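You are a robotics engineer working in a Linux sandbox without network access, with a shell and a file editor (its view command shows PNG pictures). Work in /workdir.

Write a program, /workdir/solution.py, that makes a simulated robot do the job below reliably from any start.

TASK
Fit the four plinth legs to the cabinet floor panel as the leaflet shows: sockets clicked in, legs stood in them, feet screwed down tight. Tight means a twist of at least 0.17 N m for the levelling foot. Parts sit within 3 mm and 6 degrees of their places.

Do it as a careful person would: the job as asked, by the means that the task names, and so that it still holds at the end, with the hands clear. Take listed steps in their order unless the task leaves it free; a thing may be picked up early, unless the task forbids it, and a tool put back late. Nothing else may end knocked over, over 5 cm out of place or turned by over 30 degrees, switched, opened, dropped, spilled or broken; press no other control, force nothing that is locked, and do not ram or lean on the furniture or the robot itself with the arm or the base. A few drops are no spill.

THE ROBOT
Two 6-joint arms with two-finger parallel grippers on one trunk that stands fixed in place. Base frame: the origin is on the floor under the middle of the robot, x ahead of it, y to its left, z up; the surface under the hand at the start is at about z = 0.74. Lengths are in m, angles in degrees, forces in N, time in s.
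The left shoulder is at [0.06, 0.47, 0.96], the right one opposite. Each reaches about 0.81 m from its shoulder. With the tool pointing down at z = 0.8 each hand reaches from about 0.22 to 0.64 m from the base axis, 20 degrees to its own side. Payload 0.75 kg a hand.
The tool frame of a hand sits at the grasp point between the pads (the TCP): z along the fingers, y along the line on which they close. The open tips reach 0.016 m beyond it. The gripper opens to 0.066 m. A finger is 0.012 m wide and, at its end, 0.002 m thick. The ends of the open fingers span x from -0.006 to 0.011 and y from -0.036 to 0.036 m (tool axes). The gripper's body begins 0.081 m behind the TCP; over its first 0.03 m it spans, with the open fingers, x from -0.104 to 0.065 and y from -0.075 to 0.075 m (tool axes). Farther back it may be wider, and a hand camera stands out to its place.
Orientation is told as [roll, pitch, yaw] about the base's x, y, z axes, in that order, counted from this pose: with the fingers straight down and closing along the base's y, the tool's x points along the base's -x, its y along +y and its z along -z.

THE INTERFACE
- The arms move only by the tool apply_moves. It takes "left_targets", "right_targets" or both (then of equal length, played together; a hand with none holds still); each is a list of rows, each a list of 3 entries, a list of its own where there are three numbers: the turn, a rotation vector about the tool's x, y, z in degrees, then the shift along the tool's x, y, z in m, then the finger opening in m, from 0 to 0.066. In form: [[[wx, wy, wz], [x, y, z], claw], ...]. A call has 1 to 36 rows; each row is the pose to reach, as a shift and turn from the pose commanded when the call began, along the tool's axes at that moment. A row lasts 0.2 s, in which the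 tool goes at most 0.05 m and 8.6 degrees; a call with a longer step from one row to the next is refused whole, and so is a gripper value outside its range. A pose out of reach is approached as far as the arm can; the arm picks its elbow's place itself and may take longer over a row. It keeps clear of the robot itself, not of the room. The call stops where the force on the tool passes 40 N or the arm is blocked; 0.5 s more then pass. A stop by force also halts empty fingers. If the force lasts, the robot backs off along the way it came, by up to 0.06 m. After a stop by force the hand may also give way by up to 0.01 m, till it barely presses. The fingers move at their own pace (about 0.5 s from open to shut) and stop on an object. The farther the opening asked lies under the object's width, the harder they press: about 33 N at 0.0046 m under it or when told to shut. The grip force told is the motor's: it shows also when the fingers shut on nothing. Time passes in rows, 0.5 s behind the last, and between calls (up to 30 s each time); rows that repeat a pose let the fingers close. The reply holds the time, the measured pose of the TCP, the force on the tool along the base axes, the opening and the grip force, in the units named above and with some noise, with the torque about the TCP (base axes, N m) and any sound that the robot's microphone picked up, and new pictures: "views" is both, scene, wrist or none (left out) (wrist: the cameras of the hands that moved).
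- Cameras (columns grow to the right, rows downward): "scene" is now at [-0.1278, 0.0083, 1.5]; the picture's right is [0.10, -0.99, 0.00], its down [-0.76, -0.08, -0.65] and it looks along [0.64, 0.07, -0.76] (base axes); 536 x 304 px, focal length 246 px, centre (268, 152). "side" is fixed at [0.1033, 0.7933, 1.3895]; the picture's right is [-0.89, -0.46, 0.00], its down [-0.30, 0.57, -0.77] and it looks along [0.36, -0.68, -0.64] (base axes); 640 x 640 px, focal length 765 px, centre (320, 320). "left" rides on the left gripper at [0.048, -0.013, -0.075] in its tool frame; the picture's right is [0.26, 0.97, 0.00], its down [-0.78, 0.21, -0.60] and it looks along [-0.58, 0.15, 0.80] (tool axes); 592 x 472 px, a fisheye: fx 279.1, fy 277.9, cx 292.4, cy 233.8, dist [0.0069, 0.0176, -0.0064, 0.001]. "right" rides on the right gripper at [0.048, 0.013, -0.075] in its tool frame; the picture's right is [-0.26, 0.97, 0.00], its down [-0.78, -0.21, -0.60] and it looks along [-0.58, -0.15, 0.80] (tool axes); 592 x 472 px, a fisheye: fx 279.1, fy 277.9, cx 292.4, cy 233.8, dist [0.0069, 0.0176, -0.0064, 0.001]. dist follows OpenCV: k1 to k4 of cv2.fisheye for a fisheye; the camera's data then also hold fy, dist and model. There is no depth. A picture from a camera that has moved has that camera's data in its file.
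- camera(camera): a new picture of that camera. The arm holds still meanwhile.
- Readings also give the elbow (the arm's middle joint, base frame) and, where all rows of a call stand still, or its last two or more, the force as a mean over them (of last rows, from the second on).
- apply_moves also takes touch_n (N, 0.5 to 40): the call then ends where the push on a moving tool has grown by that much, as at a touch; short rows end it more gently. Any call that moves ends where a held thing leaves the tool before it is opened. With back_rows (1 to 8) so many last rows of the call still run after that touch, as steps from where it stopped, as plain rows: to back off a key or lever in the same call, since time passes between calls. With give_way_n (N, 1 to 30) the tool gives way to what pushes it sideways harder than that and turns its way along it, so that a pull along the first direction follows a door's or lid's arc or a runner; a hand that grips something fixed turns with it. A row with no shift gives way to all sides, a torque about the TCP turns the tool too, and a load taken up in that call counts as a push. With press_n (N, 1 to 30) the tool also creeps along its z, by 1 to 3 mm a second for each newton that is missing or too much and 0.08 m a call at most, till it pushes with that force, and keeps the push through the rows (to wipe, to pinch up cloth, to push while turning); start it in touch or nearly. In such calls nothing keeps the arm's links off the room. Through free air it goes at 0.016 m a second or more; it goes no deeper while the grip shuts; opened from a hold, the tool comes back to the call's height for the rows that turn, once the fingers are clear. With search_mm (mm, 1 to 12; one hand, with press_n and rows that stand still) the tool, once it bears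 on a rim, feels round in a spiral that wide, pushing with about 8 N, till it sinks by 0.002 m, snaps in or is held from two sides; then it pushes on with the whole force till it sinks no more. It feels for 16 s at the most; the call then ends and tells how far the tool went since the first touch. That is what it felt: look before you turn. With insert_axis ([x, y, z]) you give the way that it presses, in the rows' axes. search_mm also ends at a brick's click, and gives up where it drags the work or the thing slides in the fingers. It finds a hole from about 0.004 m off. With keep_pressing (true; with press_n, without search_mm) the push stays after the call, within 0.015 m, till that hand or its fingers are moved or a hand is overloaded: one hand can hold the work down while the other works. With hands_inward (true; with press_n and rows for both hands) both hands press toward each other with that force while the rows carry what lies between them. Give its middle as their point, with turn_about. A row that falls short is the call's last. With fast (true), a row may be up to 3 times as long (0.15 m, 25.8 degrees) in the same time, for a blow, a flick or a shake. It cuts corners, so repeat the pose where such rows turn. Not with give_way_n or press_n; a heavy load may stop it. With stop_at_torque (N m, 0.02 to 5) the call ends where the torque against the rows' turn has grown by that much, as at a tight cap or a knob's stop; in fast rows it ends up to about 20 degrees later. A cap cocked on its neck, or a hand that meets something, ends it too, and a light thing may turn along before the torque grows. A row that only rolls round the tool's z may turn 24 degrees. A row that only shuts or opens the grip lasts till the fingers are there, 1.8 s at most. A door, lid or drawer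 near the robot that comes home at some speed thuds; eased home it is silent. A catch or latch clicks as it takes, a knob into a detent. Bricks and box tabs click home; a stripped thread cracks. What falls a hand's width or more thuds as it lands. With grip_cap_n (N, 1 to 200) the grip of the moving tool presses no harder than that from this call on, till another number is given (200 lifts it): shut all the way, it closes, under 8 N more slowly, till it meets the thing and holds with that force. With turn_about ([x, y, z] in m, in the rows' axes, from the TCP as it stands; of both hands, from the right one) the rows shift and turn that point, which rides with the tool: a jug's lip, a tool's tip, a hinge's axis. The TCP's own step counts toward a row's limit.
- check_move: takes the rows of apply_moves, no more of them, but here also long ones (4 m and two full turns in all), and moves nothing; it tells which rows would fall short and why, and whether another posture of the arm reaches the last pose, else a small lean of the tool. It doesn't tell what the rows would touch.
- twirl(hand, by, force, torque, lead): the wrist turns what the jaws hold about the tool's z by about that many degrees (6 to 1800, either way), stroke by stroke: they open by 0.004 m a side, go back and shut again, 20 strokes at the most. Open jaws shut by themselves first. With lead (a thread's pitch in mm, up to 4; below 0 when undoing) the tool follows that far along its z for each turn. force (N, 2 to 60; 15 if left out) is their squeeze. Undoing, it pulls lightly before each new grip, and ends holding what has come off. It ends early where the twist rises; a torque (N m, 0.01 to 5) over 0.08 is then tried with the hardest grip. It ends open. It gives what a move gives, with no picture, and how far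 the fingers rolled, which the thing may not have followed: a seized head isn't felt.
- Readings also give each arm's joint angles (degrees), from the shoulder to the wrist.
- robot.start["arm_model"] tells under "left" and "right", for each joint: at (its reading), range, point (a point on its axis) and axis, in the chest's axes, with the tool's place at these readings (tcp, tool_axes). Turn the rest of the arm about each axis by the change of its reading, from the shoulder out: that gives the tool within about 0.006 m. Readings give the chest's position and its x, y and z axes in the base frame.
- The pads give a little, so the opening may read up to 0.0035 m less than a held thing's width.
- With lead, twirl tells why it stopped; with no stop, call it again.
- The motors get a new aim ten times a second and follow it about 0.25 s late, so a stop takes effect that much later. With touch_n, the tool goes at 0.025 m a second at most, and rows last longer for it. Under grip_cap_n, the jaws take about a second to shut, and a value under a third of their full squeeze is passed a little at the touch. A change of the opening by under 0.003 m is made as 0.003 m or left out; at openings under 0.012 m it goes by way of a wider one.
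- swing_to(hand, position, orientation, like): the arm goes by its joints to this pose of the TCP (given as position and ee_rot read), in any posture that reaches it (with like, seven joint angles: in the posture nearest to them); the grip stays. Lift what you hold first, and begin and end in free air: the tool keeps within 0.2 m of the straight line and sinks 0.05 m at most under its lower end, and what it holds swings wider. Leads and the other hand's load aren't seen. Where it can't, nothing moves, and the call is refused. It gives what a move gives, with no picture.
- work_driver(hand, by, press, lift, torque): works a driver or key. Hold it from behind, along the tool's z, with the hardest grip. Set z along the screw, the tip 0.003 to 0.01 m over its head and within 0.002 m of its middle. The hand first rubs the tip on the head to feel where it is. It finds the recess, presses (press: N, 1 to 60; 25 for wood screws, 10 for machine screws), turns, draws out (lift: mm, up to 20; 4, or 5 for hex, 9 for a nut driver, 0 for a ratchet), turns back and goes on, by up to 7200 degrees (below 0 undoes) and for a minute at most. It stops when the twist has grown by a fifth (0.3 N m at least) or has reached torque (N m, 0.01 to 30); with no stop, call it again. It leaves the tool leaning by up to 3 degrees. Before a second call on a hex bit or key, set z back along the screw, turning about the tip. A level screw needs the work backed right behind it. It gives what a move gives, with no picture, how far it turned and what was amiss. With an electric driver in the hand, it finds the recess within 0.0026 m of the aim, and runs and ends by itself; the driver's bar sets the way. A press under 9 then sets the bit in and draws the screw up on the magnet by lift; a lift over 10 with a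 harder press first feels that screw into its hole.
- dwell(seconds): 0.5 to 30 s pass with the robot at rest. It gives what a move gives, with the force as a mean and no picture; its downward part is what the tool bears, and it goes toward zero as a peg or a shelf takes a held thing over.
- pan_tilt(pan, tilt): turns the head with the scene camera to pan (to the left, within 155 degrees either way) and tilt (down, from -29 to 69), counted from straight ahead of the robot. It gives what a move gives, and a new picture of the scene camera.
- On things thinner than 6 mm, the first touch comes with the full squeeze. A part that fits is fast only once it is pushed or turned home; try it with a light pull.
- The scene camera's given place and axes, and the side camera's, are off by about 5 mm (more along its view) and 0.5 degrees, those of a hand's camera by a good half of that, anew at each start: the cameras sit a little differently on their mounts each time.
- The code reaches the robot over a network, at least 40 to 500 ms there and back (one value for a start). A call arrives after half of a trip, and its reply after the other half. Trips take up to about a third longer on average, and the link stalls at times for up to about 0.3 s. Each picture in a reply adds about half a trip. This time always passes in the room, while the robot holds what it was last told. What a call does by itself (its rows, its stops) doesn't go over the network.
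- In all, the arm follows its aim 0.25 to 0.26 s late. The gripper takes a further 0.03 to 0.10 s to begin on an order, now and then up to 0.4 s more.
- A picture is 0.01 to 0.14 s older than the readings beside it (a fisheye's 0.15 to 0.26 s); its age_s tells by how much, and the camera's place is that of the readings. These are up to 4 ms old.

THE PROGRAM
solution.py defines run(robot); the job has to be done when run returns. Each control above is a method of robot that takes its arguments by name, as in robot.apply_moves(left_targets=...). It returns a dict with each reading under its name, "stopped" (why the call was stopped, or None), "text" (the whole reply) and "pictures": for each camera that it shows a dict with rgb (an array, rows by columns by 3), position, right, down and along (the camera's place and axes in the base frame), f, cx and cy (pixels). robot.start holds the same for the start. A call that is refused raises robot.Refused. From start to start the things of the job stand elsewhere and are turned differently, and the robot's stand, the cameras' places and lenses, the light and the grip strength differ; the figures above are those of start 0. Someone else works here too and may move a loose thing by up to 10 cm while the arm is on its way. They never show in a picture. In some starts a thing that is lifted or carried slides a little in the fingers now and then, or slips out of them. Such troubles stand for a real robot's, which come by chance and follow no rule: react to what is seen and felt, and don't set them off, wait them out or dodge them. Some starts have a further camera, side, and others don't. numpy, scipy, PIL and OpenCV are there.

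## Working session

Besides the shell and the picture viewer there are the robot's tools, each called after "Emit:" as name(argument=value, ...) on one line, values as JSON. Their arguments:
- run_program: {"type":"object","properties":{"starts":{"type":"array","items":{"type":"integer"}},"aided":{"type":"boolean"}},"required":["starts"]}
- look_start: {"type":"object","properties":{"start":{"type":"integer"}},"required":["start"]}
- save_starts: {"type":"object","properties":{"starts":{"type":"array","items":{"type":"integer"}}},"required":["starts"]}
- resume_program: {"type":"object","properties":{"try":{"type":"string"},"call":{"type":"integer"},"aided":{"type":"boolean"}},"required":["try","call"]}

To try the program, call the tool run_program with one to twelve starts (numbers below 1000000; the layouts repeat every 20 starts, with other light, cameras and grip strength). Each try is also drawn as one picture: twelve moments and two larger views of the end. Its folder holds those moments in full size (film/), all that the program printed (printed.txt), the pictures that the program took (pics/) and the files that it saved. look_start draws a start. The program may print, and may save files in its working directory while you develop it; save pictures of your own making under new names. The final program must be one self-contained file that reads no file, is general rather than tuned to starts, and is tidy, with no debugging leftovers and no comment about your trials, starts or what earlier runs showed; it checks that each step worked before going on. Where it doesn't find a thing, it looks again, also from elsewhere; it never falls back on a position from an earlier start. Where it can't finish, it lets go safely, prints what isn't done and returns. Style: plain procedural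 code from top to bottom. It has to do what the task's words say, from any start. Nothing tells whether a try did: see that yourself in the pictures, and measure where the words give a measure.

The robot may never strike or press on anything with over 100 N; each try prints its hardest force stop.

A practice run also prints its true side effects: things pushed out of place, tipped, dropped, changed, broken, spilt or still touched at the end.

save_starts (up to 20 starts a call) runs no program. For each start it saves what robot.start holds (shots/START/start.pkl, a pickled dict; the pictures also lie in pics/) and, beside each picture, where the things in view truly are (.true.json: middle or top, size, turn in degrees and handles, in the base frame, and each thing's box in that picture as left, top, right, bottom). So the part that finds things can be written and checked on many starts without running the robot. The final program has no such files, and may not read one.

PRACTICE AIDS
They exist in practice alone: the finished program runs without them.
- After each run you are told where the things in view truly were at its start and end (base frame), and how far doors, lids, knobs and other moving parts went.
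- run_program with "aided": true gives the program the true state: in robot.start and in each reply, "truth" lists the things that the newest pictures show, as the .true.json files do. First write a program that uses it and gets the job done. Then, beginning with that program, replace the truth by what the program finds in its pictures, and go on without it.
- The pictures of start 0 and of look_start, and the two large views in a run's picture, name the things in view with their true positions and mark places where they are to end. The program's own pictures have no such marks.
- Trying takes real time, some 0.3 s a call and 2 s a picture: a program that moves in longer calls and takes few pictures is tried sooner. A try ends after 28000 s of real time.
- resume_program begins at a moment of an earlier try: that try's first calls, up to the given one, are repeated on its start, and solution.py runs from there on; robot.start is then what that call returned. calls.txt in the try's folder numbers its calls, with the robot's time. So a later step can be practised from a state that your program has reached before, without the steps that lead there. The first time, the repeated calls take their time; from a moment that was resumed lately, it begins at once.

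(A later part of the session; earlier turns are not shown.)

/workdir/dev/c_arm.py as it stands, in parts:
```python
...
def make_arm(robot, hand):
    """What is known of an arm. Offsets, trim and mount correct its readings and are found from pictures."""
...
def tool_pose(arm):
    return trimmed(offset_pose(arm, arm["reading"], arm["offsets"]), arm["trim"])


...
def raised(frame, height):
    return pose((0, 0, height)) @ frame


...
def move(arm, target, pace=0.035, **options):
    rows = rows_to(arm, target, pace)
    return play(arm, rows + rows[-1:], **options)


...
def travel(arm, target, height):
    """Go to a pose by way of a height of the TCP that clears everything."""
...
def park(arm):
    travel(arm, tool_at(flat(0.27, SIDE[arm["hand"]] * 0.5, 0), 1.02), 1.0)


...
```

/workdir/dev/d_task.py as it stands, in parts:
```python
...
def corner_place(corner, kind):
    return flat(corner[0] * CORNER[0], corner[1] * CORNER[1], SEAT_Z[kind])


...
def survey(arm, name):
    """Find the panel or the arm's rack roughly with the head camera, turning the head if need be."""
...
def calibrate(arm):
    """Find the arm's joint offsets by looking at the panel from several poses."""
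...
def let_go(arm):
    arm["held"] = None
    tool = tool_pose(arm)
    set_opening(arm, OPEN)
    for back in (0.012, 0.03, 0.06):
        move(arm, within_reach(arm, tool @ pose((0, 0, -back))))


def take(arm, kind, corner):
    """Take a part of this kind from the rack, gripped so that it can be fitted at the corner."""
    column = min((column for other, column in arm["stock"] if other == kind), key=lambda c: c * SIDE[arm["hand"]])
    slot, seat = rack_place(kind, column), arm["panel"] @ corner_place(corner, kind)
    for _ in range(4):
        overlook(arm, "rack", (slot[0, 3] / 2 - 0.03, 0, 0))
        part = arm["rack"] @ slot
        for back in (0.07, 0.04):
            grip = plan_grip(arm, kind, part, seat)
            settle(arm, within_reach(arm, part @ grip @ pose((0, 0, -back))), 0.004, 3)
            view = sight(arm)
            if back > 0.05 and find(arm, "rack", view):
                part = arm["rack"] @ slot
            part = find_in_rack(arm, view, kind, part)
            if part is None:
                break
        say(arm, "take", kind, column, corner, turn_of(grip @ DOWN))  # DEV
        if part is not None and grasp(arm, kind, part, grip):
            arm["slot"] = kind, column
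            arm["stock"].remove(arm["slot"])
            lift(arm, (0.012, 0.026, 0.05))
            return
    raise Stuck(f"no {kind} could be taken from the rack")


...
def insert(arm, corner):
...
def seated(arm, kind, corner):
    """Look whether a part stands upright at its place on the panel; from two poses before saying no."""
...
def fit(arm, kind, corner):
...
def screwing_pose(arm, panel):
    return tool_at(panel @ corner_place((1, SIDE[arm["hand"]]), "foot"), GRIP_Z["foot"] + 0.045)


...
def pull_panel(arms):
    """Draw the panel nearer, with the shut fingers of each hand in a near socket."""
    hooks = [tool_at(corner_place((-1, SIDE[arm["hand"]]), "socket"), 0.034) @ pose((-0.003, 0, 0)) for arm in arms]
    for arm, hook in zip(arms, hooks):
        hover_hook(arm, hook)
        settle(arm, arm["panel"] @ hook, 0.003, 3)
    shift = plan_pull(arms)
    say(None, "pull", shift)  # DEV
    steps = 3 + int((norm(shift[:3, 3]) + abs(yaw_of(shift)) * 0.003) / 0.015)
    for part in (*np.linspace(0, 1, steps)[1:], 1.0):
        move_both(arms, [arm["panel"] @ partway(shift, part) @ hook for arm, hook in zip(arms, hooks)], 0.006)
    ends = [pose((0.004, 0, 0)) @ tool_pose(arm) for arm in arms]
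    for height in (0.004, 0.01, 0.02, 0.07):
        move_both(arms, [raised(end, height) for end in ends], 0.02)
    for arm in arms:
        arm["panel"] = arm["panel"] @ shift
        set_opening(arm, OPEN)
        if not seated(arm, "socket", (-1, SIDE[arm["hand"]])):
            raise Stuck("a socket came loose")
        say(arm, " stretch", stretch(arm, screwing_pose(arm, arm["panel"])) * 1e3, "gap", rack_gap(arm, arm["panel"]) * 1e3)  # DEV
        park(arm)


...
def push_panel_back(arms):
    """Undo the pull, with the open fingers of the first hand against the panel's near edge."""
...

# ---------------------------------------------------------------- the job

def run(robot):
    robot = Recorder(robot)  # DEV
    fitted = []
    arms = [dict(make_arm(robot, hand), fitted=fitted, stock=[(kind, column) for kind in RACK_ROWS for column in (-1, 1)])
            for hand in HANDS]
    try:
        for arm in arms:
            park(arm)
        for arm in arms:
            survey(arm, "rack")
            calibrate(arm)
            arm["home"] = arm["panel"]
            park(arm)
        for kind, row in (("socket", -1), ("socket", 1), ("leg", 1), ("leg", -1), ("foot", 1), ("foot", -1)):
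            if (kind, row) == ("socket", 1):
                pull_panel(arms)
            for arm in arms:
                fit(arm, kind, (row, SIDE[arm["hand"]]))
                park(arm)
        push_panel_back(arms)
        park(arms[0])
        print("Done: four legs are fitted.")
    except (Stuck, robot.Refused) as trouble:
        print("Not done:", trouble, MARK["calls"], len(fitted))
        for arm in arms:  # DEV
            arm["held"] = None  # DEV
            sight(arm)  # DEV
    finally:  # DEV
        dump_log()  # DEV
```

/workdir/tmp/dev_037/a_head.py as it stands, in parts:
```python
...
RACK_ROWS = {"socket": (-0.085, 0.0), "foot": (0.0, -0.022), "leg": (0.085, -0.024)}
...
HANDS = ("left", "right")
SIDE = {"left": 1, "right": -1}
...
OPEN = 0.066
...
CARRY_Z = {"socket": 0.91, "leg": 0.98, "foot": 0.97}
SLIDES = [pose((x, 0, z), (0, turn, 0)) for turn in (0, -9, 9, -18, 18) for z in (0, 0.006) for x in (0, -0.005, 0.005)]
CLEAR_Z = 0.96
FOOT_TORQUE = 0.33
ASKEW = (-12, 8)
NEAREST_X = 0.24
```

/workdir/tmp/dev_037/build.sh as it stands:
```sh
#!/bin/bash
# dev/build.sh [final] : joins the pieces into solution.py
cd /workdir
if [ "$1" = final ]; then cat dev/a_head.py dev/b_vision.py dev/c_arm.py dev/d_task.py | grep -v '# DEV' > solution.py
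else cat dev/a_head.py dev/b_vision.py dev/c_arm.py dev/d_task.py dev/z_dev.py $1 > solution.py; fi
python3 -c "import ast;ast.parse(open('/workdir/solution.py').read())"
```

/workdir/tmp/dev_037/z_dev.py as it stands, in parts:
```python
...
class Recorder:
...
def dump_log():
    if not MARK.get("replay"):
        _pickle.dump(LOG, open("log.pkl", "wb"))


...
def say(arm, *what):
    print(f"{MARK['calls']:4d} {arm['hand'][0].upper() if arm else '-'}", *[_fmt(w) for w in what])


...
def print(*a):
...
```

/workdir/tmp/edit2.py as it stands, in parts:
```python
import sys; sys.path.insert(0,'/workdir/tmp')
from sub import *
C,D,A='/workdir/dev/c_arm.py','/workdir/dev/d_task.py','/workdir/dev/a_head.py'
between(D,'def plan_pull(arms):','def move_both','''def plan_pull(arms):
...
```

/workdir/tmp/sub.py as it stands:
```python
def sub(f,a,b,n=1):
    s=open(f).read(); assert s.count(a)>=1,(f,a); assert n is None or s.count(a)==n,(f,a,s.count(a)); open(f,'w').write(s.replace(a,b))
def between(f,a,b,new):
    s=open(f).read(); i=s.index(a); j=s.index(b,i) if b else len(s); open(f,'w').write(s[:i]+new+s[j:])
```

```bash
cd /workdir && cat > tmp/edit3.py <<'EOF'
import sys; sys.path.insert(0,'/workdir/tmp')
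from sub import *
C,D,A,B='/workdir/dev/c_arm.py','/workdir/dev/d_task.py','/workdir/dev/a_head.py','/workdir/dev/b_vision.py'
between(D,'# ---------------------------------------------------------------- the job',None,'''# ---------------------------------------------------------------- the job

def withdraw(arm):
    """Put back what the hand still holds and take the hand away."""
    try:
        if arm["held"]:
            travel(arm, raised(arm["taken at"], 0.05), CARRY_Z[arm["held"][0]])
            move(arm, arm["taken at"], touch_n=15)
    except Dropped as trouble:
        print("While putting a part back,", trouble)
    if arm["opening"] < OPEN:
        let_go(arm)
    park(arm)


def run(robot):
    robot = Recorder(robot)  # DEV
    fitted = []
    arms = [dict(make_arm(robot, hand), fitted=fitted, stock=[(kind, column) for kind in RACK_ROWS for column in (-1, 1)])
            for hand in HANDS]
    try:
        for arm in arms:
            park(arm)
        for arm in arms:
            survey(arm, "rack")
            calibrate(arm)
            arm["home"] = arm["panel"]
            park(arm)
        for kind, row in STEPS:
            if (kind, row) == ("socket", FAR):
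                pull_panel(arms)
            for arm in arms:
                fit(arm, kind, (row, SIDE[arm["hand"]]))
                park(arm)
        push_panel_back(arms)
        park(arms[0])
        print("Done: four sockets are clicked in, four legs stand in them and four feet are tight.")
    except (Stuck, robot.Refused) as trouble:
        left = [f"{'far' if row == FAR else 'near'} {hand} {kind}" for kind, row in STEPS for hand in HANDS
                if (kind, (row, SIDE[hand])) not in fitted]
        print(f"Stopped: {trouble}. Not done: {', '.join(left) or 'pushing the panel back'}.")
        say(None, "STOPPED")  # DEV
        for arm in arms:
            withdraw(arm)
    dump_log()  # DEV
''')
sub(A,'''CLEAR_Z = 0.96
''','''CLEAR_Z = 0.96
NEAR, FAR = -1, 1
STEPS = (("socket", NEAR), ("socket", FAR), ("leg", FAR), ("leg", NEAR), ("foot", FAR), ("foot", NEAR))
''')
sub(D,'''            arm["slot"] = kind, column
''','''            arm["slot"], arm["taken at"] = (kind, column), tool_pose(arm)
''')
sub(D,'corner_place((1, SIDE[arm["hand"]]), "foot")','corner_place((FAR, SIDE[arm["hand"]]), "foot")')
sub(D,'corner_place((-1, SIDE[arm["hand"]]), "socket")','corner_place((NEAR, SIDE[arm["hand"]]), "socket")')
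sub(D,'seated(arm, "socket", (-1, SIDE[arm["hand"]]))','seated(arm, "socket", (NEAR, SIDE[arm["hand"]]))')
# keep a log even when the program fails
s=open('/workdir/dev/z_dev.py').read()
s+='''

_run = run


def run(robot):
    try:
        _run(robot)
    finally:
        dump_log()
'''
open('/workdir/dev/z_dev.py','w').write(s)
sub(D,'''    dump_log()  # DEV
''','')
EOF
python3 tmp/edit3.py && dev/build.sh && tail -12 solution.py
```

```text
        if kind in t["name"].replace("leg socket", "socket"):
            say(None, "   truth", t["name"], t["centre"], t["yaw"], t["tilt"])


_run = run


def run(robot):
    try:
        _run(robot)
    finally:
        dump_log()
```

Emit:
run_program(starts=[60,61,62,63,64,65,66,67,68,69,70,71])

```text
start 60: the program ran to its end; ended at 1528 s after 825 calls; force stops 0; side effects: none; picture: runs/038_start60/film.png
truly, at the start (base frame, m): cabinet floor panel middle [0.529, 0.057, 0.749], turned -81.0 degrees; plinth leg middle [0.558, 0.435, 0.796], turned -107.0 degrees; plinth leg middle [0.542, -0.249, 0.796], turned -77.0 degrees; plinth leg middle [0.534, 0.357, 0.796], turned -107.0 degrees; plinth leg middle [0.56, -0.329, 0.796], turned -77.0 degrees; leg socket middle [0.396, 0.485, 0.776], turned -107.0 degrees; levelling foot middle [0.477, 0.46, 0.764], turned -107.0 degrees; leg socket middle [0.376, -0.287, 0.776], turned -77.0 degrees; levelling foot middle [0.459, -0.268, 0.764], turned -77.0 degrees; leg socket middle [0.371, 0.407, 0.776], turned -107.0 degrees; levelling foot middle [0.452, 0.382, 0.764], turned -107.0 degrees; leg socket middle [0.394, -0.367, 0.776], turned -77.0 degrees; levelling foot middle [0.477, -0.348, 0.764], turned -77.0 degrees; parts rack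 middle [0.465, 0.421, 0.754], turned -107.0 degrees; parts rack middle [0.468, -0.308, 0.754], turned -77.0 degrees
truly, at the end (base frame, m): cabinet floor panel middle [0.42, 0.054, 0.749], turned -106.0 degrees; plinth leg middle [0.383, 0.225, 0.816], turned -104.0 degrees; plinth leg middle [0.457, -0.118, 0.816], turned -45.0 degrees; plinth leg middle [0.541, 0.181, 0.816], turned -106.0 degrees; plinth leg middle [0.299, -0.074, 0.816], turned -46.0 degrees; leg socket middle [0.541, 0.181, 0.767], turned -105.0 degrees; levelling foot middle [0.383, 0.225, 0.865], turned -106.0 degrees; leg socket middle [0.299, -0.073, 0.767], turned -106.0 degrees; levelling foot middle [0.457, -0.118, 0.865], turned -75.0 degrees; leg socket middle [0.383, 0.225, 0.767], turned -105.0 degrees; levelling foot middle [0.541, 0.181, 0.865], turned -106.0 degrees; leg socket middle [0.457, -0.118, 0.767], turned -106.0 degrees; levelling foot middle [0.299, -0.074, 0.865], turned -73.0 degrees; parts rack middle [0.459, 0.422, 0.754], turned -108.0 degrees; parts rack middle [0.458, -0.311, 0.754], turned -77.0 degrees
Done: four sockets are clicked in, four legs stand in them and four feet are tight.

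start 61: the program ran to its end; ended at 1531 s after 838 calls; force stops 0; side effects: none; picture: runs/038_start61/film.png
truly, at the start (base frame, m): cabinet floor panel middle [0.505, 0.046, 0.749], turned -81.0 degrees; plinth leg middle [0.596, 0.421, 0.796], turned -113.0 degrees; plinth leg middle [0.667, -0.264, 0.796], turned -78.0 degrees; plinth leg middle [0.564, 0.345, 0.796], turned -113.0 degrees; plinth leg middle [0.684, -0.344, 0.796], turned -78.0 degrees; leg socket middle [0.44, 0.488, 0.776], turned -113.0 degrees; levelling foot middle [0.518, 0.454, 0.764], turned -113.0 degrees; leg socket middle [0.5, -0.3, 0.776], turned -78.0 degrees; levelling foot middle [0.583, -0.282, 0.764], turned -78.0 degrees; leg socket middle [0.408, 0.413, 0.776], turned -113.0 degrees; levelling foot middle [0.486, 0.379, 0.764], turned -113.0 degrees; leg socket middle [0.518, -0.38, 0.776], turned -78.0 degrees; levelling foot middle [0.601, -0.362, 0.764], turned -78.0 degrees; parts rack middle [0.502, 0.417, 0.754], turned -113.0 degrees
truly, at the end (base frame, m): cabinet floor panel middle [0.504, 0.036, 0.749], turned -105.0 degrees; plinth leg middle [0.466, 0.207, 0.816], turned -105.0 degrees; plinth leg middle [0.542, -0.135, 0.816], turned -106.0 degrees; plinth leg middle [0.624, 0.164, 0.816], turned -105.0 degrees; plinth leg middle [0.384, -0.092, 0.816], turned -105.0 degrees; leg socket middle [0.624, 0.163, 0.767], turned -105.0 degrees; levelling foot middle [0.466, 0.207, 0.865], turned -105.0 degrees; leg socket middle [0.384, -0.092, 0.767], turned -105.0 degrees; levelling foot middle [0.542, -0.135, 0.865], turned -75.0 degrees; leg socket middle [0.466, 0.207, 0.767], turned -105.0 degrees; levelling foot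 middle [0.624, 0.164, 0.865], turned -104.0 degrees; leg socket middle [0.542, -0.135, 0.767], turned -106.0 degrees; levelling foot middle [0.384, -0.092, 0.865], turned -76.0 degrees; parts rack middle [0.498, 0.418, 0.754], turned -114.0 degrees
Done: four sockets are clicked in, four legs stand in them and four feet are tight.

start 62: the program ran to its end; ended at 1819 s after 824 calls; force stops 0; side effects: none; picture: runs/038_start62/film.png
truly, at the start (base frame, m): cabinet floor panel middle [0.506, 0.053, 0.749], turned -92.0 degrees; plinth leg middle [0.631, 0.46, 0.796], turned -82.0 degrees; plinth leg middle [0.564, -0.33, 0.796], turned -115.0 degrees; plinth leg middle [0.643, 0.379, 0.796], turned -82.0 degrees; plinth leg middle [0.53, -0.404, 0.796], turned -115.0 degrees; leg socket middle [0.463, 0.436, 0.776], turned -82.0 degrees; levelling foot middle [0.547, 0.448, 0.764], turned -82.0 degrees; leg socket middle [0.41, -0.259, 0.776], turned -115.0 degrees; levelling foot middle [0.487, -0.294, 0.764], turned -115.0 degrees; leg socket middle [0.475, 0.354, 0.776], turned -82.0 degrees; levelling foot middle [0.559, 0.367, 0.764], turned -82.0 degrees; leg socket middle [0.375, -0.333, 0.776], turned -115.0 degrees; levelling foot middle [0.453, -0.369, 0.764], turned -115.0 degrees; parts rack middle [0.553, 0.407, 0.754], turned -82.0 degrees
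truly, at the end (base frame, m): cabinet floor panel middle [0.503, 0.041, 0.749], turned -105.0 degrees; plinth leg middle [0.464, 0.212, 0.816], turned -105.0 degrees; plinth leg middle [0.541, -0.13, 0.816], turned -106.0 degrees; plinth leg middle [0.623, 0.169, 0.816], turned -45.0 degrees; plinth leg middle [0.383, -0.086, 0.816], turned -106.0 degrees; leg socket middle [0.623, 0.169, 0.767], turned -105.0 degrees; levelling foot middle [0.464, 0.212, 0.865], turned -76.0 degrees; leg socket middle [0.383, -0.087, 0.767], turned -106.0 degrees; levelling foot middle [0.541, -0.13, 0.865], turned -106.0 degrees; leg socket middle [0.465, 0.212, 0.767], turned -105.0 degrees; levelling foot middle [0.623, 0.169, 0.865], turned -76.0 degrees; leg socket middle [0.541, -0.13, 0.767], turned -106.0 degrees; levelling foot middle [0.383, -0.086, 0.865], turned -105.0 degrees; parts rack middle [0.463, -0.334, 0.754], turned -114.0 degrees; parts rack middle [0.543, 0.41, 0.754], turned -82.0 degrees
Done: four sockets are clicked in, four legs stand in them and four feet are tight.

start 63: the program ran to its end; ended at 438 s after 323 calls; force stops 0; side effects: none; picture: runs/038_start63/film.png
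truly, at the start (base frame, m): cabinet floor panel middle [0.463, 0.045, 0.749], turned -94.0 degrees; plinth leg middle [0.553, 0.471, 0.796], turned -78.0 degrees; plinth leg middle [0.59, -0.283, 0.796], turned -83.0 degrees; plinth leg middle [0.57, 0.39, 0.796], turned -78.0 degrees; plinth leg middle [0.6, -0.364, 0.796], turned -83.0 degrees; leg socket middle [0.386, 0.435, 0.776], turned -78.0 degrees; levelling foot middle [0.47, 0.453, 0.764], turned -78.0 degrees; leg socket middle [0.421, -0.303, 0.776], turned -83.0 degrees; levelling foot middle [0.505, -0.293, 0.764], turned -83.0 degrees; leg socket middle [0.403, 0.355, 0.776], turned -78.0 degrees; levelling foot middle [0.486, 0.373, 0.764], turned -78.0 degrees; leg socket middle [0.431, -0.384, 0.776], turned -83.0 degrees; levelling foot middle [0.515, -0.374, 0.764], turned -83.0 degrees; parts rack middle [0.478, 0.413, 0.754], turned -78.0 degrees; parts rack middle [0.51, -0.333, 0.754], turned -83.0 degrees
truly, at the end (base frame, m): cabinet floor panel middle [0.414, 0.059, 0.749], turned -105.0 degrees; plinth leg middle [0.549, 0.472, 0.796], turned -79.0 degrees; plinth leg middle [0.59, -0.283, 0.796], turned -83.0 degrees; plinth leg middle [0.534, 0.187, 0.816], turned -105.0 degrees; plinth leg middle [0.6, -0.364, 0.796], turned -83.0 degrees; leg socket middle [0.534, 0.187, 0.767], turned -105.0 degrees; levelling foot middle [0.466, 0.455, 0.764], turned -78.0 degrees; leg socket middle [0.295, -0.069, 0.767], turned -105.0 degrees; levelling foot middle [0.505, -0.293, 0.764], turned -83.0 degrees; leg socket middle [0.376, 0.23, 0.767], turned -105.0 degrees; levelling foot middle [0.482, 0.374, 0.764], turned -78.0 degrees; leg socket middle [0.453, -0.112, 0.767],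 turned -106.0 degrees; levelling foot middle [0.515, -0.375, 0.764], turned -83.0 degrees; parts rack middle [0.474, 0.415, 0.754], turned -79.0 degrees; parts rack middle [0.51, -0.334, 0.754], turned -83.0 degrees
Stopped: the rack is not to be found. Not done: far right leg, near left leg, near right leg, far left foot, far right foot, near left foot, near right foot.

start 64: the program ran to its end; ended at 1572 s after 816 calls; force stops 0; side effects: none; picture: runs/038_start64/film.png
truly, at the start (base frame, m): cabinet floor panel middle [0.481, 0.043, 0.749], turned -95.0 degrees; plinth leg middle [0.65, 0.417, 0.796], turned -90.0 degrees; plinth leg middle [0.564, -0.28, 0.796], turned -92.0 degrees; plinth leg middle [0.649, 0.335, 0.796], turned -90.0 degrees; plinth leg middle [0.562, -0.362, 0.796], turned -92.0 degrees; leg socket middle [0.48, 0.418, 0.776], turned -90.0 degrees; levelling foot middle [0.565, 0.417, 0.764], turned -90.0 degrees; leg socket middle [0.394, -0.275, 0.776], turned -92.0 degrees; levelling foot middle [0.479, -0.277, 0.764], turned -92.0 degrees; leg socket middle [0.479, 0.336, 0.776], turned -90.0 degrees; levelling foot middle [0.564, 0.335, 0.764], turned -90.0 degrees; leg socket middle [0.392, -0.357, 0.776], turned -92.0 degrees; levelling foot middle [0.477, -0.359, 0.764], turned -92.0 degrees; parts rack middle [0.564, 0.376, 0.754], turned -90.0 degrees; parts rack middle [0.478, -0.318, 0.754], turned -92.0 degrees
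truly, at the end (base frame, m): cabinet floor panel middle [0.487, 0.049, 0.749], turned -103.0 degrees; plinth leg middle [0.442, 0.218, 0.816], turned -103.0 degrees; plinth leg middle [0.532, -0.12, 0.816], turned -103.0 degrees; plinth leg middle [0.602, 0.182, 0.816], turned -102.0 degrees; plinth leg middle [0.372, -0.083, 0.816], turned -103.0 degrees; leg socket middle [0.602, 0.182, 0.767], turned -102.0 degrees; levelling foot middle [0.442, 0.218, 0.865], turned -104.0 degrees; leg socket middle [0.372, -0.083, 0.767], turned -103.0 degrees; levelling foot middle [0.532, -0.12, 0.865], turned -103.0 degrees; leg socket middle [0.443, 0.219, 0.767], turned -103.0 degrees; levelling foot middle [0.602, 0.182, 0.865], turned -103.0 degrees; leg socket middle [0.532, -0.12, 0.767], turned -103.0 degrees; levelling foot middle [0.372, -0.083, 0.865], turned -103.0 degrees; parts rack middle [0.47, -0.321, 0.754], turned -92.0 degrees; parts rack middle [0.555, 0.377, 0.754], turned -91.0 degrees
Done: four sockets are clicked in, four legs stand in them and four feet are tight.

start 65: the program ran to its end; ended at 1764 s after 827 calls; force stops 0; side effects: none; picture: runs/038_start65/film.png
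truly, at the start (base frame, m): cabinet floor panel middle [0.5, 0.036, 0.749], turned -96.0 degrees; plinth leg middle [0.538, 0.438, 0.796], turned -113.0 degrees; plinth leg middle [0.519, -0.288, 0.796], turned -94.0 degrees; plinth leg middle [0.506, 0.362, 0.796], turned -113.0 degrees; plinth leg middle [0.513, -0.37, 0.796], turned -94.0 degrees; leg socket middle [0.381, 0.504, 0.776], turned -113.0 degrees; levelling foot middle [0.459, 0.471, 0.764], turned -113.0 degrees; leg socket middle [0.349, -0.277, 0.776], turned -94.0 degrees; levelling foot middle [0.434, -0.283, 0.764], turned -94.0 degrees; leg socket middle [0.349, 0.429, 0.776], turned -113.0 degrees; levelling foot middle [0.427, 0.395, 0.764], turned -113.0 degrees; leg socket middle [0.344, -0.359, 0.776], turned -94.0 degrees; levelling foot middle [0.429, -0.365, 0.764], turned -94.0 degrees; parts rack middle [0.443, 0.433, 0.754], turned -113.0 degrees; parts rack middle [0.431, -0.324, 0.754], turned -94.0 degrees
truly, at the end (base frame, m): cabinet floor panel middle [0.5, 0.032, 0.749], turned -104.0 degrees; plinth leg middle [0.457, 0.202, 0.816], turned -104.0 degrees; plinth leg middle [0.543, -0.138, 0.816], turned -104.0 degrees; plinth leg middle [0.616, 0.163, 0.816], turned -103.0 degrees; plinth leg middle [0.384, -0.099, 0.816], turned -104.0 degrees; leg socket middle [0.617, 0.163, 0.767], turned -103.0 degrees; levelling foot middle [0.457, 0.202, 0.865], turned -104.0 degrees; leg socket middle [0.384, -0.099, 0.767], turned -104.0 degrees; levelling foot middle [0.543, -0.138, 0.865], turned -104.0 degrees; leg socket middle [0.458, 0.202, 0.767], turned -104.0 degrees; levelling foot middle [0.616, 0.163, 0.865], turned -104.0 degrees; leg socket middle [0.543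, -0.138, 0.767], turned -104.0 degrees; levelling foot middle [0.384, -0.099, 0.865], turned -103.0 degrees; parts rack middle [0.438, 0.435, 0.754], turned -113.0 degrees; parts rack middle [0.425, -0.326, 0.754], turned -94.0 degrees
Done: four sockets are clicked in, four legs stand in them and four feet are tight.

start 66: the program ran to its end; ended at 730 s after 501 calls; force stops 0; side effects: none; picture: runs/038_start66/film.png
truly, at the start (base frame, m): cabinet floor panel middle [0.468, 0.055, 0.749], turned -101.0 degrees; plinth leg middle [0.656, 0.478, 0.796], turned -83.0 degrees; plinth leg middle [0.499, -0.283, 0.796], turned -88.0 degrees; plinth leg middle [0.666, 0.396, 0.796], turned -83.0 degrees; plinth leg middle [0.501, -0.365, 0.796], turned -88.0 degrees; leg socket middle [0.487, 0.457, 0.776], turned -83.0 degrees; levelling foot middle [0.572, 0.468, 0.764], turned -83.0 degrees; leg socket middle [0.329, -0.289, 0.776], turned -88.0 degrees; levelling foot middle [0.414, -0.286, 0.764], turned -88.0 degrees; leg socket middle [0.497, 0.376, 0.776], turned -83.0 degrees; levelling foot middle [0.582, 0.386, 0.764], turned -83.0 degrees; leg socket middle [0.331, -0.371, 0.776], turned -88.0 degrees; levelling foot middle [0.416, -0.368, 0.764], turned -88.0 degrees; parts rack middle [0.577, 0.427, 0.754], turned -83.0 degrees; parts rack middle [0.415, -0.327, 0.754], turned -88.0 degrees
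truly, at the end (base frame, m): cabinet floor panel middle [0.422, 0.063, 0.749], turned -103.0 degrees; plinth leg middle [0.376, 0.233, 0.816], turned -104.0 degrees; plinth leg middle [0.467, -0.106, 0.816], turned -103.0 degrees; plinth leg middle [0.536, 0.196, 0.816], turned -103.0 degrees; plinth leg middle [0.307, -0.07, 0.816], turned -100.0 degrees; leg socket middle [0.536, 0.196, 0.767], turned -102.0 degrees; levelling foot middle [0.566, 0.468, 0.764], turned -83.0 degrees; leg socket middle [0.307, -0.07, 0.767], turned -102.0 degrees; levelling foot middle [0.41, -0.287, 0.764], turned -88.0 degrees; leg socket middle [0.376, 0.232, 0.767], turned -103.0 degrees; levelling foot middle [0.613, 0.156, 0.759], turned 25.0 degrees; leg socket middle [0.467, -0.106, 0.767], turned -103.0 degrees; levelling foot middle [0.412, -0.368, 0.764], turned -88.0 degrees; parts rack middle [0.41, -0.327, 0.754], turned -88.0 degrees; parts rack middle [0.571, 0.427, 0.754], turned -83.0 degrees
Stopped: no foot could be taken from the rack. Not done: far left foot, far right foot, near left foot, near right foot.

start 67: the program ran to its end; ended at 1689 s after 835 calls; force stops 0; side effects: none; picture: runs/038_start67/film.png
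truly, at the start (base frame, m): cabinet floor panel middle [0.53, 0.029, 0.749], turned -92.0 degrees; plinth leg middle [0.669, 0.441, 0.796], turned -104.0 degrees; plinth leg middle [0.568, -0.282, 0.796], turned -92.0 degrees; plinth leg middle [0.65, 0.361, 0.796], turned -104.0 degrees; plinth leg middle [0.565, -0.363, 0.796], turned -92.0 degrees; leg socket middle [0.504, 0.481, 0.776], turned -104.0 degrees; levelling foot middle [0.587, 0.461, 0.764], turned -104.0 degrees; leg socket middle [0.398, -0.276, 0.776], turned -92.0 degrees; levelling foot middle [0.483, -0.279, 0.764], turned -92.0 degrees; leg socket middle [0.485, 0.402, 0.776], turned -104.0 degrees; levelling foot middle [0.567, 0.381, 0.764], turned -104.0 degrees; leg socket middle [0.395, -0.358, 0.776], turned -92.0 degrees; levelling foot middle [0.48, -0.361, 0.764], turned -92.0 degrees; parts rack middle [0.577, 0.421, 0.754], turned -104.0 degrees
truly, at the end (base frame, m): cabinet floor panel middle [0.534, 0.04, 0.749], turned -106.0 degrees; plinth leg middle [0.498, 0.211, 0.816], turned -106.0 degrees; plinth leg middle [0.571, -0.131, 0.816], turned -106.0 degrees; plinth leg middle [0.655, 0.167, 0.816], turned -106.0 degrees; plinth leg middle [0.413, -0.086, 0.816], turned -106.0 degrees; leg socket middle [0.656, 0.167, 0.767], turned -106.0 degrees; levelling foot middle [0.498, 0.211, 0.865], turned -106.0 degrees; leg socket middle [0.413, -0.087, 0.767], turned -106.0 degrees; levelling foot middle [0.571, -0.131, 0.865], turned -106.0 degrees; leg socket middle [0.498, 0.211, 0.767], turned -106.0 degrees; levelling foot middle [0.655, 0.167, 0.865], turned -106.0 degrees; leg socket middle [0.571, -0.132, 0.767], turned -106.0 degrees; levelling foot middle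 [0.413, -0.086, 0.865], turned -106.0 degrees; parts rack middle [0.473, -0.324, 0.754], turned -92.0 degrees; parts rack middle [0.567, 0.423, 0.754], turned -104.0 degrees
Done: four sockets are clicked in, four legs stand in them and four feet are tight.

start 68: the program ran to its end; ended at 1640 s after 865 calls; force stops 0; side effects: none; picture: runs/038_start68/film.png
truly, at the start (base frame, m): cabinet floor panel middle [0.48, 0.042, 0.749], turned -98.0 degrees; plinth leg middle [0.557, 0.419, 0.796], turned -109.0 degrees; plinth leg middle [0.64, -0.289, 0.796], turned -91.0 degrees; plinth leg middle [0.53, 0.342, 0.796], turned -109.0 degrees; plinth leg middle [0.638, -0.371, 0.796], turned -91.0 degrees; leg socket middle [0.397, 0.475, 0.776], turned -109.0 degrees; levelling foot middle [0.477, 0.447, 0.764], turned -109.0 degrees; leg socket middle [0.47, -0.285, 0.776], turned -91.0 degrees; levelling foot middle [0.555, -0.287, 0.764], turned -91.0 degrees; leg socket middle [0.37, 0.398, 0.776], turned -109.0 degrees; levelling foot middle [0.45, 0.37, 0.764], turned -109.0 degrees; leg socket middle [0.468, -0.367, 0.776], turned -91.0 degrees; levelling foot middle [0.553, -0.369, 0.764], turned -91.0 degrees; parts rack middle [0.463, 0.408, 0.754], turned -109.0 degrees; parts rack middle [0.554, -0.328, 0.754], turned -91.0 degrees
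truly, at the end (base frame, m): cabinet floor panel middle [0.48, 0.034, 0.749], turned -104.0 degrees; plinth leg middle [0.437, 0.204, 0.816], turned -104.0 degrees; plinth leg middle [0.522, -0.136, 0.816], turned -104.0 degrees; plinth leg middle [0.596, 0.165, 0.816], turned -104.0 degrees; plinth leg middle [0.363, -0.096, 0.816], turned -104.0 degrees; leg socket middle [0.596, 0.165, 0.767], turned -104.0 degrees; levelling foot middle [0.437, 0.204, 0.865], turned -104.0 degrees; leg socket middle [0.363, -0.097, 0.767], turned -104.0 degrees; levelling foot middle [0.522, -0.136, 0.865], turned -104.0 degrees; leg socket middle [0.437, 0.204, 0.767], turned -104.0 degrees; levelling foot middle [0.596, 0.165, 0.865], turned -104.0 degrees; leg socket middle [0.523, -0.136, 0.767], turned -104.0 degrees; levelling foot middle [0.363, -0.096, 0.865], turned -105.0 degrees; parts rack middle [0.457, 0.411, 0.754], turned -109.0 degrees; parts rack middle [0.549, -0.329, 0.754], turned -91.0 degrees
Done: four sockets are clicked in, four legs stand in them and four feet are tight.

start 69: the program ran to its end; ended at 1507 s after 813 calls; force stops 0; side effects: none; picture: runs/038_start69/film.png
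truly, at the start (base frame, m): cabinet floor panel middle [0.472, 0.041, 0.749], turned -89.0 degrees; plinth leg middle [0.609, 0.445, 0.796], turned -85.0 degrees; plinth leg middle [0.5, -0.29, 0.796], turned -94.0 degrees; plinth leg middle [0.617, 0.363, 0.796], turned -85.0 degrees; plinth leg middle [0.494, -0.372, 0.796], turned -94.0 degrees; leg socket middle [0.44, 0.43, 0.776], turned -85.0 degrees; levelling foot middle [0.525, 0.437, 0.764], turned -85.0 degrees; leg socket middle [0.33, -0.278, 0.776], turned -94.0 degrees; levelling foot middle [0.415, -0.284, 0.764], turned -94.0 degrees; leg socket middle [0.447, 0.348, 0.776], turned -85.0 degrees; levelling foot middle [0.532, 0.356, 0.764], turned -85.0 degrees; leg socket middle [0.325, -0.36, 0.776], turned -94.0 degrees; levelling foot middle [0.409, -0.366, 0.764], turned -94.0 degrees; parts rack middle [0.528, 0.397, 0.754], turned -85.0 degrees; parts rack middle [0.412, -0.325, 0.754], turned -94.0 degrees
truly, at the end (base frame, m): cabinet floor panel middle [0.476, 0.043, 0.749], turned -105.0 degrees; plinth leg middle [0.438, 0.213, 0.816], turned -105.0 degrees; plinth leg middle [0.514, -0.128, 0.816], turned -106.0 degrees; plinth leg middle [0.596, 0.17, 0.816], turned -105.0 degrees; plinth leg middle [0.356, -0.085, 0.816], turned -105.0 degrees; leg socket middle [0.597, 0.17, 0.767], turned -105.0 degrees; levelling foot middle [0.438, 0.213, 0.865], turned -76.0 degrees; leg socket middle [0.356, -0.085, 0.767], turned -105.0 degrees; levelling foot middle [0.514, -0.128, 0.865], turned -106.0 degrees; leg socket middle [0.439, 0.214, 0.767], turned -105.0 degrees; levelling foot middle [0.596, 0.17, 0.865], turned -76.0 degrees; leg socket middle [0.514, -0.129, 0.767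], turned -106.0 degrees; levelling foot middle [0.356, -0.085, 0.865], turned -106.0 degrees; parts rack middle [0.405, -0.328, 0.754], turned -94.0 degrees; parts rack middle [0.52, 0.398, 0.754], turned -85.0 degrees
Done: four sockets are clicked in, four legs stand in them and four feet are tight.

start 70: the program ran to its end; ended at 1677 s after 832 calls; force stops 0; side effects: none; picture: runs/038_start70/film.png
truly, at the start (base frame, m): cabinet floor panel middle [0.467, 0.057, 0.749], turned -92.0 degrees; plinth leg middle [0.635, 0.458, 0.796], turned -80.0 degrees; plinth leg middle [0.499, -0.267, 0.796], turned -87.0 degrees; plinth leg middle [0.649, 0.377, 0.796], turned -80.0 degrees; plinth leg middle [0.503, -0.349, 0.796], turned -87.0 degrees; leg socket middle [0.468, 0.428, 0.776], turned -80.0 degrees; levelling foot middle [0.552, 0.443, 0.764], turned -80.0 degrees; leg socket middle [0.329, -0.277, 0.776], turned -87.0 degrees; levelling foot middle [0.414, -0.272, 0.764], turned -87.0 degrees; leg socket middle [0.482, 0.348, 0.776], turned -80.0 degrees; levelling foot middle [0.566, 0.362, 0.764], turned -80.0 degrees; leg socket middle [0.334, -0.359, 0.776], turned -87.0 degrees; levelling foot middle [0.418, -0.354, 0.764], turned -87.0 degrees; parts rack middle [0.559, 0.403, 0.754], turned -80.0 degrees; parts rack middle [0.416, -0.313, 0.754], turned -87.0 degrees
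truly, at the end (base frame, m): cabinet floor panel middle [0.456, 0.043, 0.749], turned -105.0 degrees; plinth leg middle [0.416, 0.213, 0.816], turned -105.0 degrees; plinth leg middle [0.495, -0.128, 0.816], turned -105.0 degrees; plinth leg middle [0.574, 0.172, 0.816], turned -105.0 degrees; plinth leg middle [0.337, -0.086, 0.816], turned -105.0 degrees; leg socket middle [0.575, 0.172, 0.767], turned -105.0 degrees; levelling foot middle [0.416, 0.213, 0.865], turned -75.0 degrees; leg socket middle [0.337, -0.086, 0.767], turned -105.0 degrees; levelling foot middle [0.495, -0.128, 0.865], turned -76.0 degrees; leg socket middle [0.416, 0.214, 0.767], turned -105.0 degrees; levelling foot middle [0.574, 0.172, 0.865], turned -75.0 degrees; leg socket middle [0.495, -0.128, 0.767], turned -105.0 degrees; levelling foot middle [0.337, -0.086, 0.865], turned -75.0 degrees; parts rack middle [0.413, -0.316, 0.754], turned -86.0 degrees; parts rack middle [0.557, 0.404, 0.754], turned -80.0 degrees
Done: four sockets are clicked in, four legs stand in them and four feet are tight.

start 71: the program ran to its end; ended at 1781 s after 834 calls; force stops 0; side effects: none; picture: runs/038_start71/film.png
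truly, at the start (base frame, m): cabinet floor panel middle [0.526, 0.059, 0.749], turned -95.0 degrees; plinth leg middle [0.544, 0.439, 0.796], turned -86.0 degrees; plinth leg middle [0.608, -0.267, 0.796], turned -90.0 degrees; plinth leg middle [0.549, 0.357, 0.796], turned -86.0 degrees; plinth leg middle [0.609, -0.349, 0.796], turned -90.0 degrees; leg socket middle [0.374, 0.428, 0.776], turned -86.0 degrees; levelling foot middle [0.459, 0.433, 0.764], turned -86.0 degrees; leg socket middle [0.438, -0.268, 0.776], turned -90.0 degrees; levelling foot middle [0.523, -0.268, 0.764], turned -90.0 degrees; leg socket middle [0.379, 0.346, 0.776], turned -86.0 degrees; levelling foot middle [0.464, 0.352, 0.764], turned -86.0 degrees; leg socket middle [0.439, -0.35, 0.776], turned -90.0 degrees; levelling foot middle [0.524, -0.35, 0.764], turned -90.0 degrees; parts rack middle [0.461, 0.393, 0.754], turned -86.0 degrees; parts rack middle [0.524, -0.309, 0.754], turned -90.0 degrees
truly, at the end (base frame, m): cabinet floor panel middle [0.519, 0.017, 0.749], turned -105.0 degrees; plinth leg middle [0.478, 0.187, 0.816], turned -105.0 degrees; plinth leg middle [0.559, -0.154, 0.816], turned -105.0 degrees; plinth leg middle [0.637, 0.146, 0.816], turned -105.0 degrees; plinth leg middle [0.4, -0.112, 0.816], turned -105.0 degrees; leg socket middle [0.637, 0.146, 0.767], turned -105.0 degrees; levelling foot middle [0.478, 0.187, 0.865], turned -75.0 degrees; leg socket middle [0.401, -0.113, 0.767], turned -105.0 degrees; levelling foot middle [0.559, -0.154, 0.865], turned -104.0 degrees; leg socket middle [0.479, 0.187, 0.767], turned -105.0 degrees; levelling foot middle [0.637, 0.146, 0.865], turned -74.0 degrees; leg socket middle [0.559, -0.154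, 0.767], turned -105.0 degrees; levelling foot middle [0.4, -0.112, 0.865], turned -105.0 degrees; parts rack middle [0.459, 0.393, 0.754], turned -86.0 degrees; parts rack middle [0.516, -0.311, 0.754], turned -90.0 degrees
Done: four sockets are clicked in, four legs stand in them and four feet are tight.
```

```bash
cd /workdir; python3 dev/ev.py 038 | cut -c1-200
```

```text
== 038_start60 ['Done: four sockets are clicked in, four legs stand in them and four feet are tight.']
  73 L    move 10 [0.0 0.0 0.0] [10, [-0.001, -0.0, 1.0], 4] -> [413.5 190.9 782.0] [-0.1 -1.2 10.0] F [6.2 -0.2 8.7] g 36.10 the left tool went since the first touch: [0.0, -0.0004, -0.0001]
 199 L  held socket [-0.0 0.1 2.7] [0.0 2.3 0.0] 42 1.00 1 35.90 
 286 L  held leg [-1.3 0.0 0.6] [-3.2 4.5 -5.3] 103 0.99 1 32.40 
== 038_start61 ['Done: four sockets are clicked in, four legs stand in them and four feet are tight.']
 357 L    move 10 [0.0 0.0 0.0] [10, [0.346, -0.001, 0.938], 4] -> [380.3 232.9 872.5] [-0.9 -22.1 2.7] F [4.1 -1.1 7.9] g 32.20 the left tool went since the first touch: [-0.0009, -0.0014, -0.0007]
 365 L  held leg [0.5 -0.0 -1.0] [-1.6 -3.2 -3.2] 104 0.98 1 32.20 
== 038_start62 ['Done: four sockets are clicked in, four legs stand in them and four feet are tight.']
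== 038_start63 ['Stopped: the rack is not to be found. Not done: far right leg, near left leg, near right leg, far left foot, far right foot, near left foot, near right foot.']
  89 R  find rack <643.5 -249.9 yaw 12.3> 27 0.10 2 trim [-0.1 -0.1 0.4] FAILED
  91 R  find rack <487.6 -210.4 yaw 26.2> 13 0.08 2 trim [-0.1 0.0 -0.4] FAILED
 219 R  find rack <537.2 -218.3 yaw 35.4> 16 0.10 2 trim [0.2 0.8 -1.5] FAILED
 221 R  find rack <502.7 -224.0 yaw 26.5> 16 0.11 2 trim [1.0 -0.9 1.7] FAILED
 283 L  held leg [-0.1 0.4 -0.7] [3.9 -0.4 10.6] 104 0.97 1 32.40 
 305 R  find rack <582.5 -226.7 yaw 15.5> 8 0.03 2 trim [0.5 -0.1 0.9] FAILED
 308 R  find rack <567.5 -227.9 yaw 29.5> 13 0.10 2 trim [0.8 -0.0 1.3] FAILED
 311 R  find rack <562.7 -304.9 yaw 31.8> 53 0.15 2 trim [0.6 -0.5 2.5] FAILED
 316 R  find rack <576.6 -218.8 yaw 24.6> 7 0.03 2 trim [0.3 -0.5 0.3] FAILED
 319 R  find rack <591.3 -234.5 yaw 17.6> 12 0.08 2 trim [0.6 -0.5 0.6] FAILED
== 038_start64 ['Done: four sockets are clicked in, four legs stand in them and four feet are tight.']
== 038_start65 ['Done: four sockets are clicked in, four legs stand in them and four feet are tight.']
== 038_start66 ['Stopped: no foot could be taken from the rack. Not done: far left foot, far right foot, near left foot, near right foot.']
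     heard 453 thud
 283 L  held leg [0.4 0.3 -1.4] [2.9 -1.0 6.0] 100 0.95 1 32.60 
 453 L    move 5 [-2.2 1.2 -139.3]  -> [573.1 385.9 978.2] [-0.2 -0.4 -7.9] F [-1.1 0.2 -1.1] g 0.00 heard: thud | stopped in row 5 (left hand): the held thing left the tool
 460 L  find rack <568.7 422.3 yaw 6.7> 166 0.70 2 trim [-0.4 -0.1 0.3] FAILED
 465 L  find rack <567.8 423.8 yaw 6.6> 117 0.63 2 trim [-0.3 0.0 0.6] FAILED
 465 L  part foot <0.0 0.0 0.0 yaw 0.0> 0 0.00 FAILED
 469 L  find rack <568.6 422.1 yaw 6.7> 166 0.70 2 trim [-0.4 -0.1 0.3] FAILED
 475 L  find rack <568.1 424.1 yaw 6.6> 118 0.63 2 trim [-0.2 -0.1 0.5] FAILED
 475 L  part foot <0.0 0.0 0.0 yaw -0.0> 0 0.00 FAILED
 480 L  find rack <569.1 422.6 yaw 6.7> 166 0.70 2 trim [-0.4 -0.2 0.3] FAILED
 486 L  find rack <567.9 424.1 yaw 6.6> 118 0.63 2 trim [-0.2 -0.1 0.5] FAILED
 486 L  part foot <0.0 0.0 0.0 yaw 0.0> 0 0.00 FAILED
 492 L  find rack <569.0 422.3 yaw 6.6> 166 0.70 2 trim [-0.4 -0.2 0.4] FAILED
 498 L  find rack <567.6 423.8 yaw 6.6> 117 0.63 2 trim [-0.3 -0.0 0.7] FAILED
 498 L  part foot <-0.0 0.0 0.0 yaw -0.0> 0 0.00 FAILED
== 038_start67 ['Done: four sockets are clicked in, four legs stand in them and four feet are tight.']
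 327 R  held leg [-0.6 -0.1 -0.7] [-4.3 -0.8 -11.5] 112 0.97 1 32.30 
 369 L  held leg [-1.5 -0.2 1.4] [2.9 0.0 8.8] 107 0.98 1 32.70 
 409 R  held leg [-0.9 0.1 3.0] [-2.6 0.9 -6.2] 114 0.97 1 32.30 
== 038_start68 ['Done: four sockets are clicked in, four legs stand in them and four feet are tight.']
 445 L    move 10 [0.0 0.0 0.0] [10, [0.001, 0.001, 1.0], 4] -> [540.0 171.9 908.0] [-1.2 -1.7 3.0] F [3.6 -3.2 10.4] g 49.90 the left tool went since the first touch: [-0.0013, 0.0008, -0.0004]
 463 L    move 10 [0.0 0.0 0.0] [10, [0.008, -0.008, 1.0], 4] -> [546.6 177.0 907.3] [-0.1 -1.7 -28.2] F [-4.7 3.6 5.5] g 50.30 the left tool went since the first touch: [-0.0014, 0.0005, -0.0001]
== 038_start69 ['Done: four sockets are clicked in, four legs stand in them and four feet are tight.']
 278 L  held leg [-0.5 0.4 -0.0] [2.8 -0.8 7.7] 102 0.94 1 32.60 
== 038_start70 ['Done: four sockets are clicked in, four legs stand in them and four feet are tight.']
== 038_start71 ['Done: four sockets are clicked in, four legs stand in them and four feet are tight.']
 363 L  held leg [-0.1 0.1 -0.5] [2.6 -1.3 5.7] 104 0.98 1 32.70 
```

```bash
cd /workdir && sed -n '/push back/,$p' runs/038_start60/trace.txt | cut -c1-220; echo; sed -n '/push back/,$p' runs/038_start71/trace.txt | cut -c1-220; grep "pull\|stretch" runs/038_start71/trace.txt; echo; tail -32 runs/038_start63/trace.txt | cut -c1-200; echo; awk '$1>=440' runs/038_start66/trace.txt | cut -c1-220
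```

```text
 822 L push back 15.00 <-107.4 14.3 0.0 yaw -25.1>
Done: four sockets are clicked in, four legs stand in them and four feet are tight.

 814 L push back 110.00 <-112.8 -21.2 0.0 yaw -9.8>
 832 L  find panel <525.2 30.0 yaw -13.3> 592 0.99 1 trim [0.1 0.1 -0.8] 
 832 L push back 0.00 <-3.2 -41.0 0.0 yaw -9.2>
Done: four sockets are clicked in, four legs stand in them and four feet are tight.
 153 - pull <-110.0 -20.0 0.0 yaw -8.0>
 171 L  stretch 573.36 gap 18.78
 176 R  stretch 546.08 gap 37.81

 257 R  seated socket <0.1 0.1 -0.8 yaw -0.4 lean 0.7> 62 0.97 
 263 L  search rack <484.5 428.1 yaw 13.1> 0.88 0.99
 263 L  find rack <483.7 430.0 yaw 13.3> 377 0.95 1 trim [0.2 0.0 2.5] 
 266 L  find rack <484.8 427.4 yaw 13.4> 253 0.90 1 trim [-0.1 -0.2 2.8] 
 266 L  part leg <-0.4 0.7 0.0 yaw -2.1> 104 0.93 
 268 L  part leg <1.2 0.5 0.0 yaw 13.0> 112 1.00 
 268 L take leg -1 (1, 1) [0.0 -20.0 0.0]
 275 L  grasped [0.8 -0.7 1.0] [0.2 -0.0 -0.0] 32.40
 283 L  held leg [-0.1 0.4 -0.7] [3.9 -0.4 10.6] 104 0.97 1 32.40 
 283 L  find panel <432.4 72.8 yaw -13.4> 138 0.99 1 trim [0.1 -0.2 1.3] 
 286 L  held leg [0.1 0.0 -0.2] [0.1 -0.0 -0.1] 103 0.95 1 32.40 
 286 L  find panel <432.2 72.3 yaw -13.3> 123 0.97 1 trim [0.0 -0.3 1.0] 
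 292 L   at <-1.4 0.8 21.5 yaw -0.1 lean 0.3>
 293 L    move 8 [0.0 0.0 0.0] [7, [0.335, -0.006, 0.942]] -> [547.5 203.9 848.3] [-0.3 -19.8 -2.1] F [-0.5 0.4 5.9] g 32.40 
 293 L   gap -22.86 <0.7 -0.3 0.1 yaw 0.0 lean 0.4>
 294 L    move 10 [0.0 0.0 0.0] [10, [0.335, -0.006, 0.942]] -> [548.0 203.7 848.2] [-0.2 -20.1 -2.2] F [-4.0 2.5 10.7] g 32.40 
 295 L    move 5 [0.0 0.0 0.0] [6, [0.335, -0.006, 0.942]] -> [547.9 203.8 848.3] [-0.2 -20.1 -2.2] F [0.1 0.3 5.3] g 32.40 
 300 L  find panel <432.8 72.4 yaw -13.3> 212 0.97 1 trim [-0.0 -0.3 1.6] 
 300 L  seated leg <0.6 0.2 -0.1 yaw 6.3 lean 0.3> 79 0.71 
 305 R  search rack <582.1 -224.6 yaw 15.5> 0.07 0.53
 305 R  find rack <582.5 -226.7 yaw 15.5> 8 0.03 2 trim [0.5 -0.1 0.9] FAILED
 308 R  search rack <567.1 -218.6 yaw 31.2> 0.08 0.20
 308 R  find rack <567.5 -227.9 yaw 29.5> 13 0.10 2 trim [0.8 -0.0 1.3] FAILED
 311 R  search rack <558.1 -302.6 yaw 31.2> 0.08 0.82
 311 R  find rack <562.7 -304.9 yaw 31.8> 53 0.15 2 trim [0.6 -0.5 2.5] FAILED
 313 R survey rack <516.0 -328.0 yaw 8.2> 0.68
 316 R  search rack <585.0 -217.0 yaw 23.8> 0.08 0.51
 316 R  find rack <576.6 -218.8 yaw 24.6> 7 0.03 2 trim [0.3 -0.5 0.3] FAILED
 319 R  search rack <600.0 -226.0 yaw 17.6> 0.09 0.25
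 319 R  find rack <591.3 -234.5 yaw 17.6> 12 0.08 2 trim [0.6 -0.5 0.6] FAILED
Stopped: the rack is not to be found. Not done: far right leg, near left leg, near right leg, far left foot, far right foot, near left foot, near right foot.
 319 - STOPPED

 443 L  find rack <569.6 424.2 yaw 6.9> 188 1.00 1 trim [-0.2 0.0 0.3] 
 443 L  part foot <-0.1 -0.0 0.0 yaw 0.1> 70 1.00 
 446 L  part foot <0.1 0.2 0.0 yaw -0.1> 70 1.00 
 446 L take foot -1 (1, 1) [-0.0 -0.0 -15.0]
 449 L  grasped [1.4 -0.8 1.3] [-0.0 -0.0 0.4] 49.90
 453 L    move 5 [-2.2 1.2 -139.3]  -> [573.1 385.9 978.2] [-0.2 -0.4 -7.9] F [-1.1 0.2 -1.1] g 0.00 heard: thud | stopped in row 5 (left hand): the held thing left the tool
 453 L DROPPED foot <573.1 385.9 978.2 yaw -7.9 lean 179.6>
 460 L  search rack <566.6 424.2 yaw 6.9> 0.71 1.00
 460 L  find rack <568.7 422.3 yaw 6.7> 166 0.70 2 trim [-0.4 -0.1 0.3] FAILED
 462 L  search rack <566.6 424.2 yaw 6.9> 0.69 0.91
 462 L  find rack <567.9 422.7 yaw 6.6> 166 0.79 2 trim [-0.4 -0.1 -0.3] 
 465 L  find rack <567.8 423.8 yaw 6.6> 117 0.63 2 trim [-0.3 0.0 0.6] FAILED
 465 L  part foot <0.0 0.0 0.0 yaw 0.0> 0 0.00 FAILED
 465 L take foot -1 (1, 1) [-0.0 -0.0 -15.0]
 469 L  search rack <567.9 422.7 yaw 6.6> 0.71 1.00
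 469 L  find rack <568.6 422.1 yaw 6.7> 166 0.70 2 trim [-0.4 -0.1 0.3] FAILED
 471 L  search rack <567.9 422.7 yaw 6.6> 0.70 0.91
 471 L  find rack <568.5 422.7 yaw 6.6> 166 0.79 2 trim [-0.4 -0.1 -0.4] 
 475 L  find rack <568.1 424.1 yaw 6.6> 118 0.63 2 trim [-0.2 -0.1 0.5] FAILED
 475 L  part foot <0.0 0.0 0.0 yaw -0.0> 0 0.00 FAILED
 475 L take foot -1 (1, 1) [-0.0 -0.0 -15.0]
 480 L  search rack <568.5 422.7 yaw 6.6> 0.71 1.00
 480 L  find rack <569.1 422.6 yaw 6.7> 166 0.70 2 trim [-0.4 -0.2 0.3] FAILED
 482 L  search rack <568.5 422.7 yaw 6.6> 0.69 0.92
 482 L  find rack <568.1 422.2 yaw 6.6> 166 0.78 2 trim [-0.5 -0.1 -0.4] 
 486 L  find rack <567.9 424.1 yaw 6.6> 118 0.63 2 trim [-0.2 -0.1 0.5] FAILED
 486 L  part foot <0.0 0.0 0.0 yaw 0.0> 0 0.00 FAILED
 486 L take foot -1 (1, 1) [-0.0 -0.0 -15.0]
 492 L  search rack <568.1 422.2 yaw 6.6> 0.71 1.00
 492 L  find rack <569.0 422.3 yaw 6.6> 166 0.70 2 trim [-0.4 -0.2 0.4] FAILED
 495 L  search rack <568.1 422.2 yaw 6.6> 0.69 0.91
 495 L  find rack <568.3 422.2 yaw 6.6> 166 0.79 2 trim [-0.5 -0.1 -0.4] 
 498 L  find rack <567.6 423.8 yaw 6.6> 117 0.63 2 trim [-0.3 -0.0 0.7] FAILED
 498 L  part foot <-0.0 0.0 0.0 yaw -0.0> 0 0.00 FAILED
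 498 L take foot -1 (1, 1) [-0.0 -0.0 -15.0]
Stopped: no foot could be taken from the rack. Not done: far left foot, far right foot, near left foot, near right foot.
 498 - STOPPED
```

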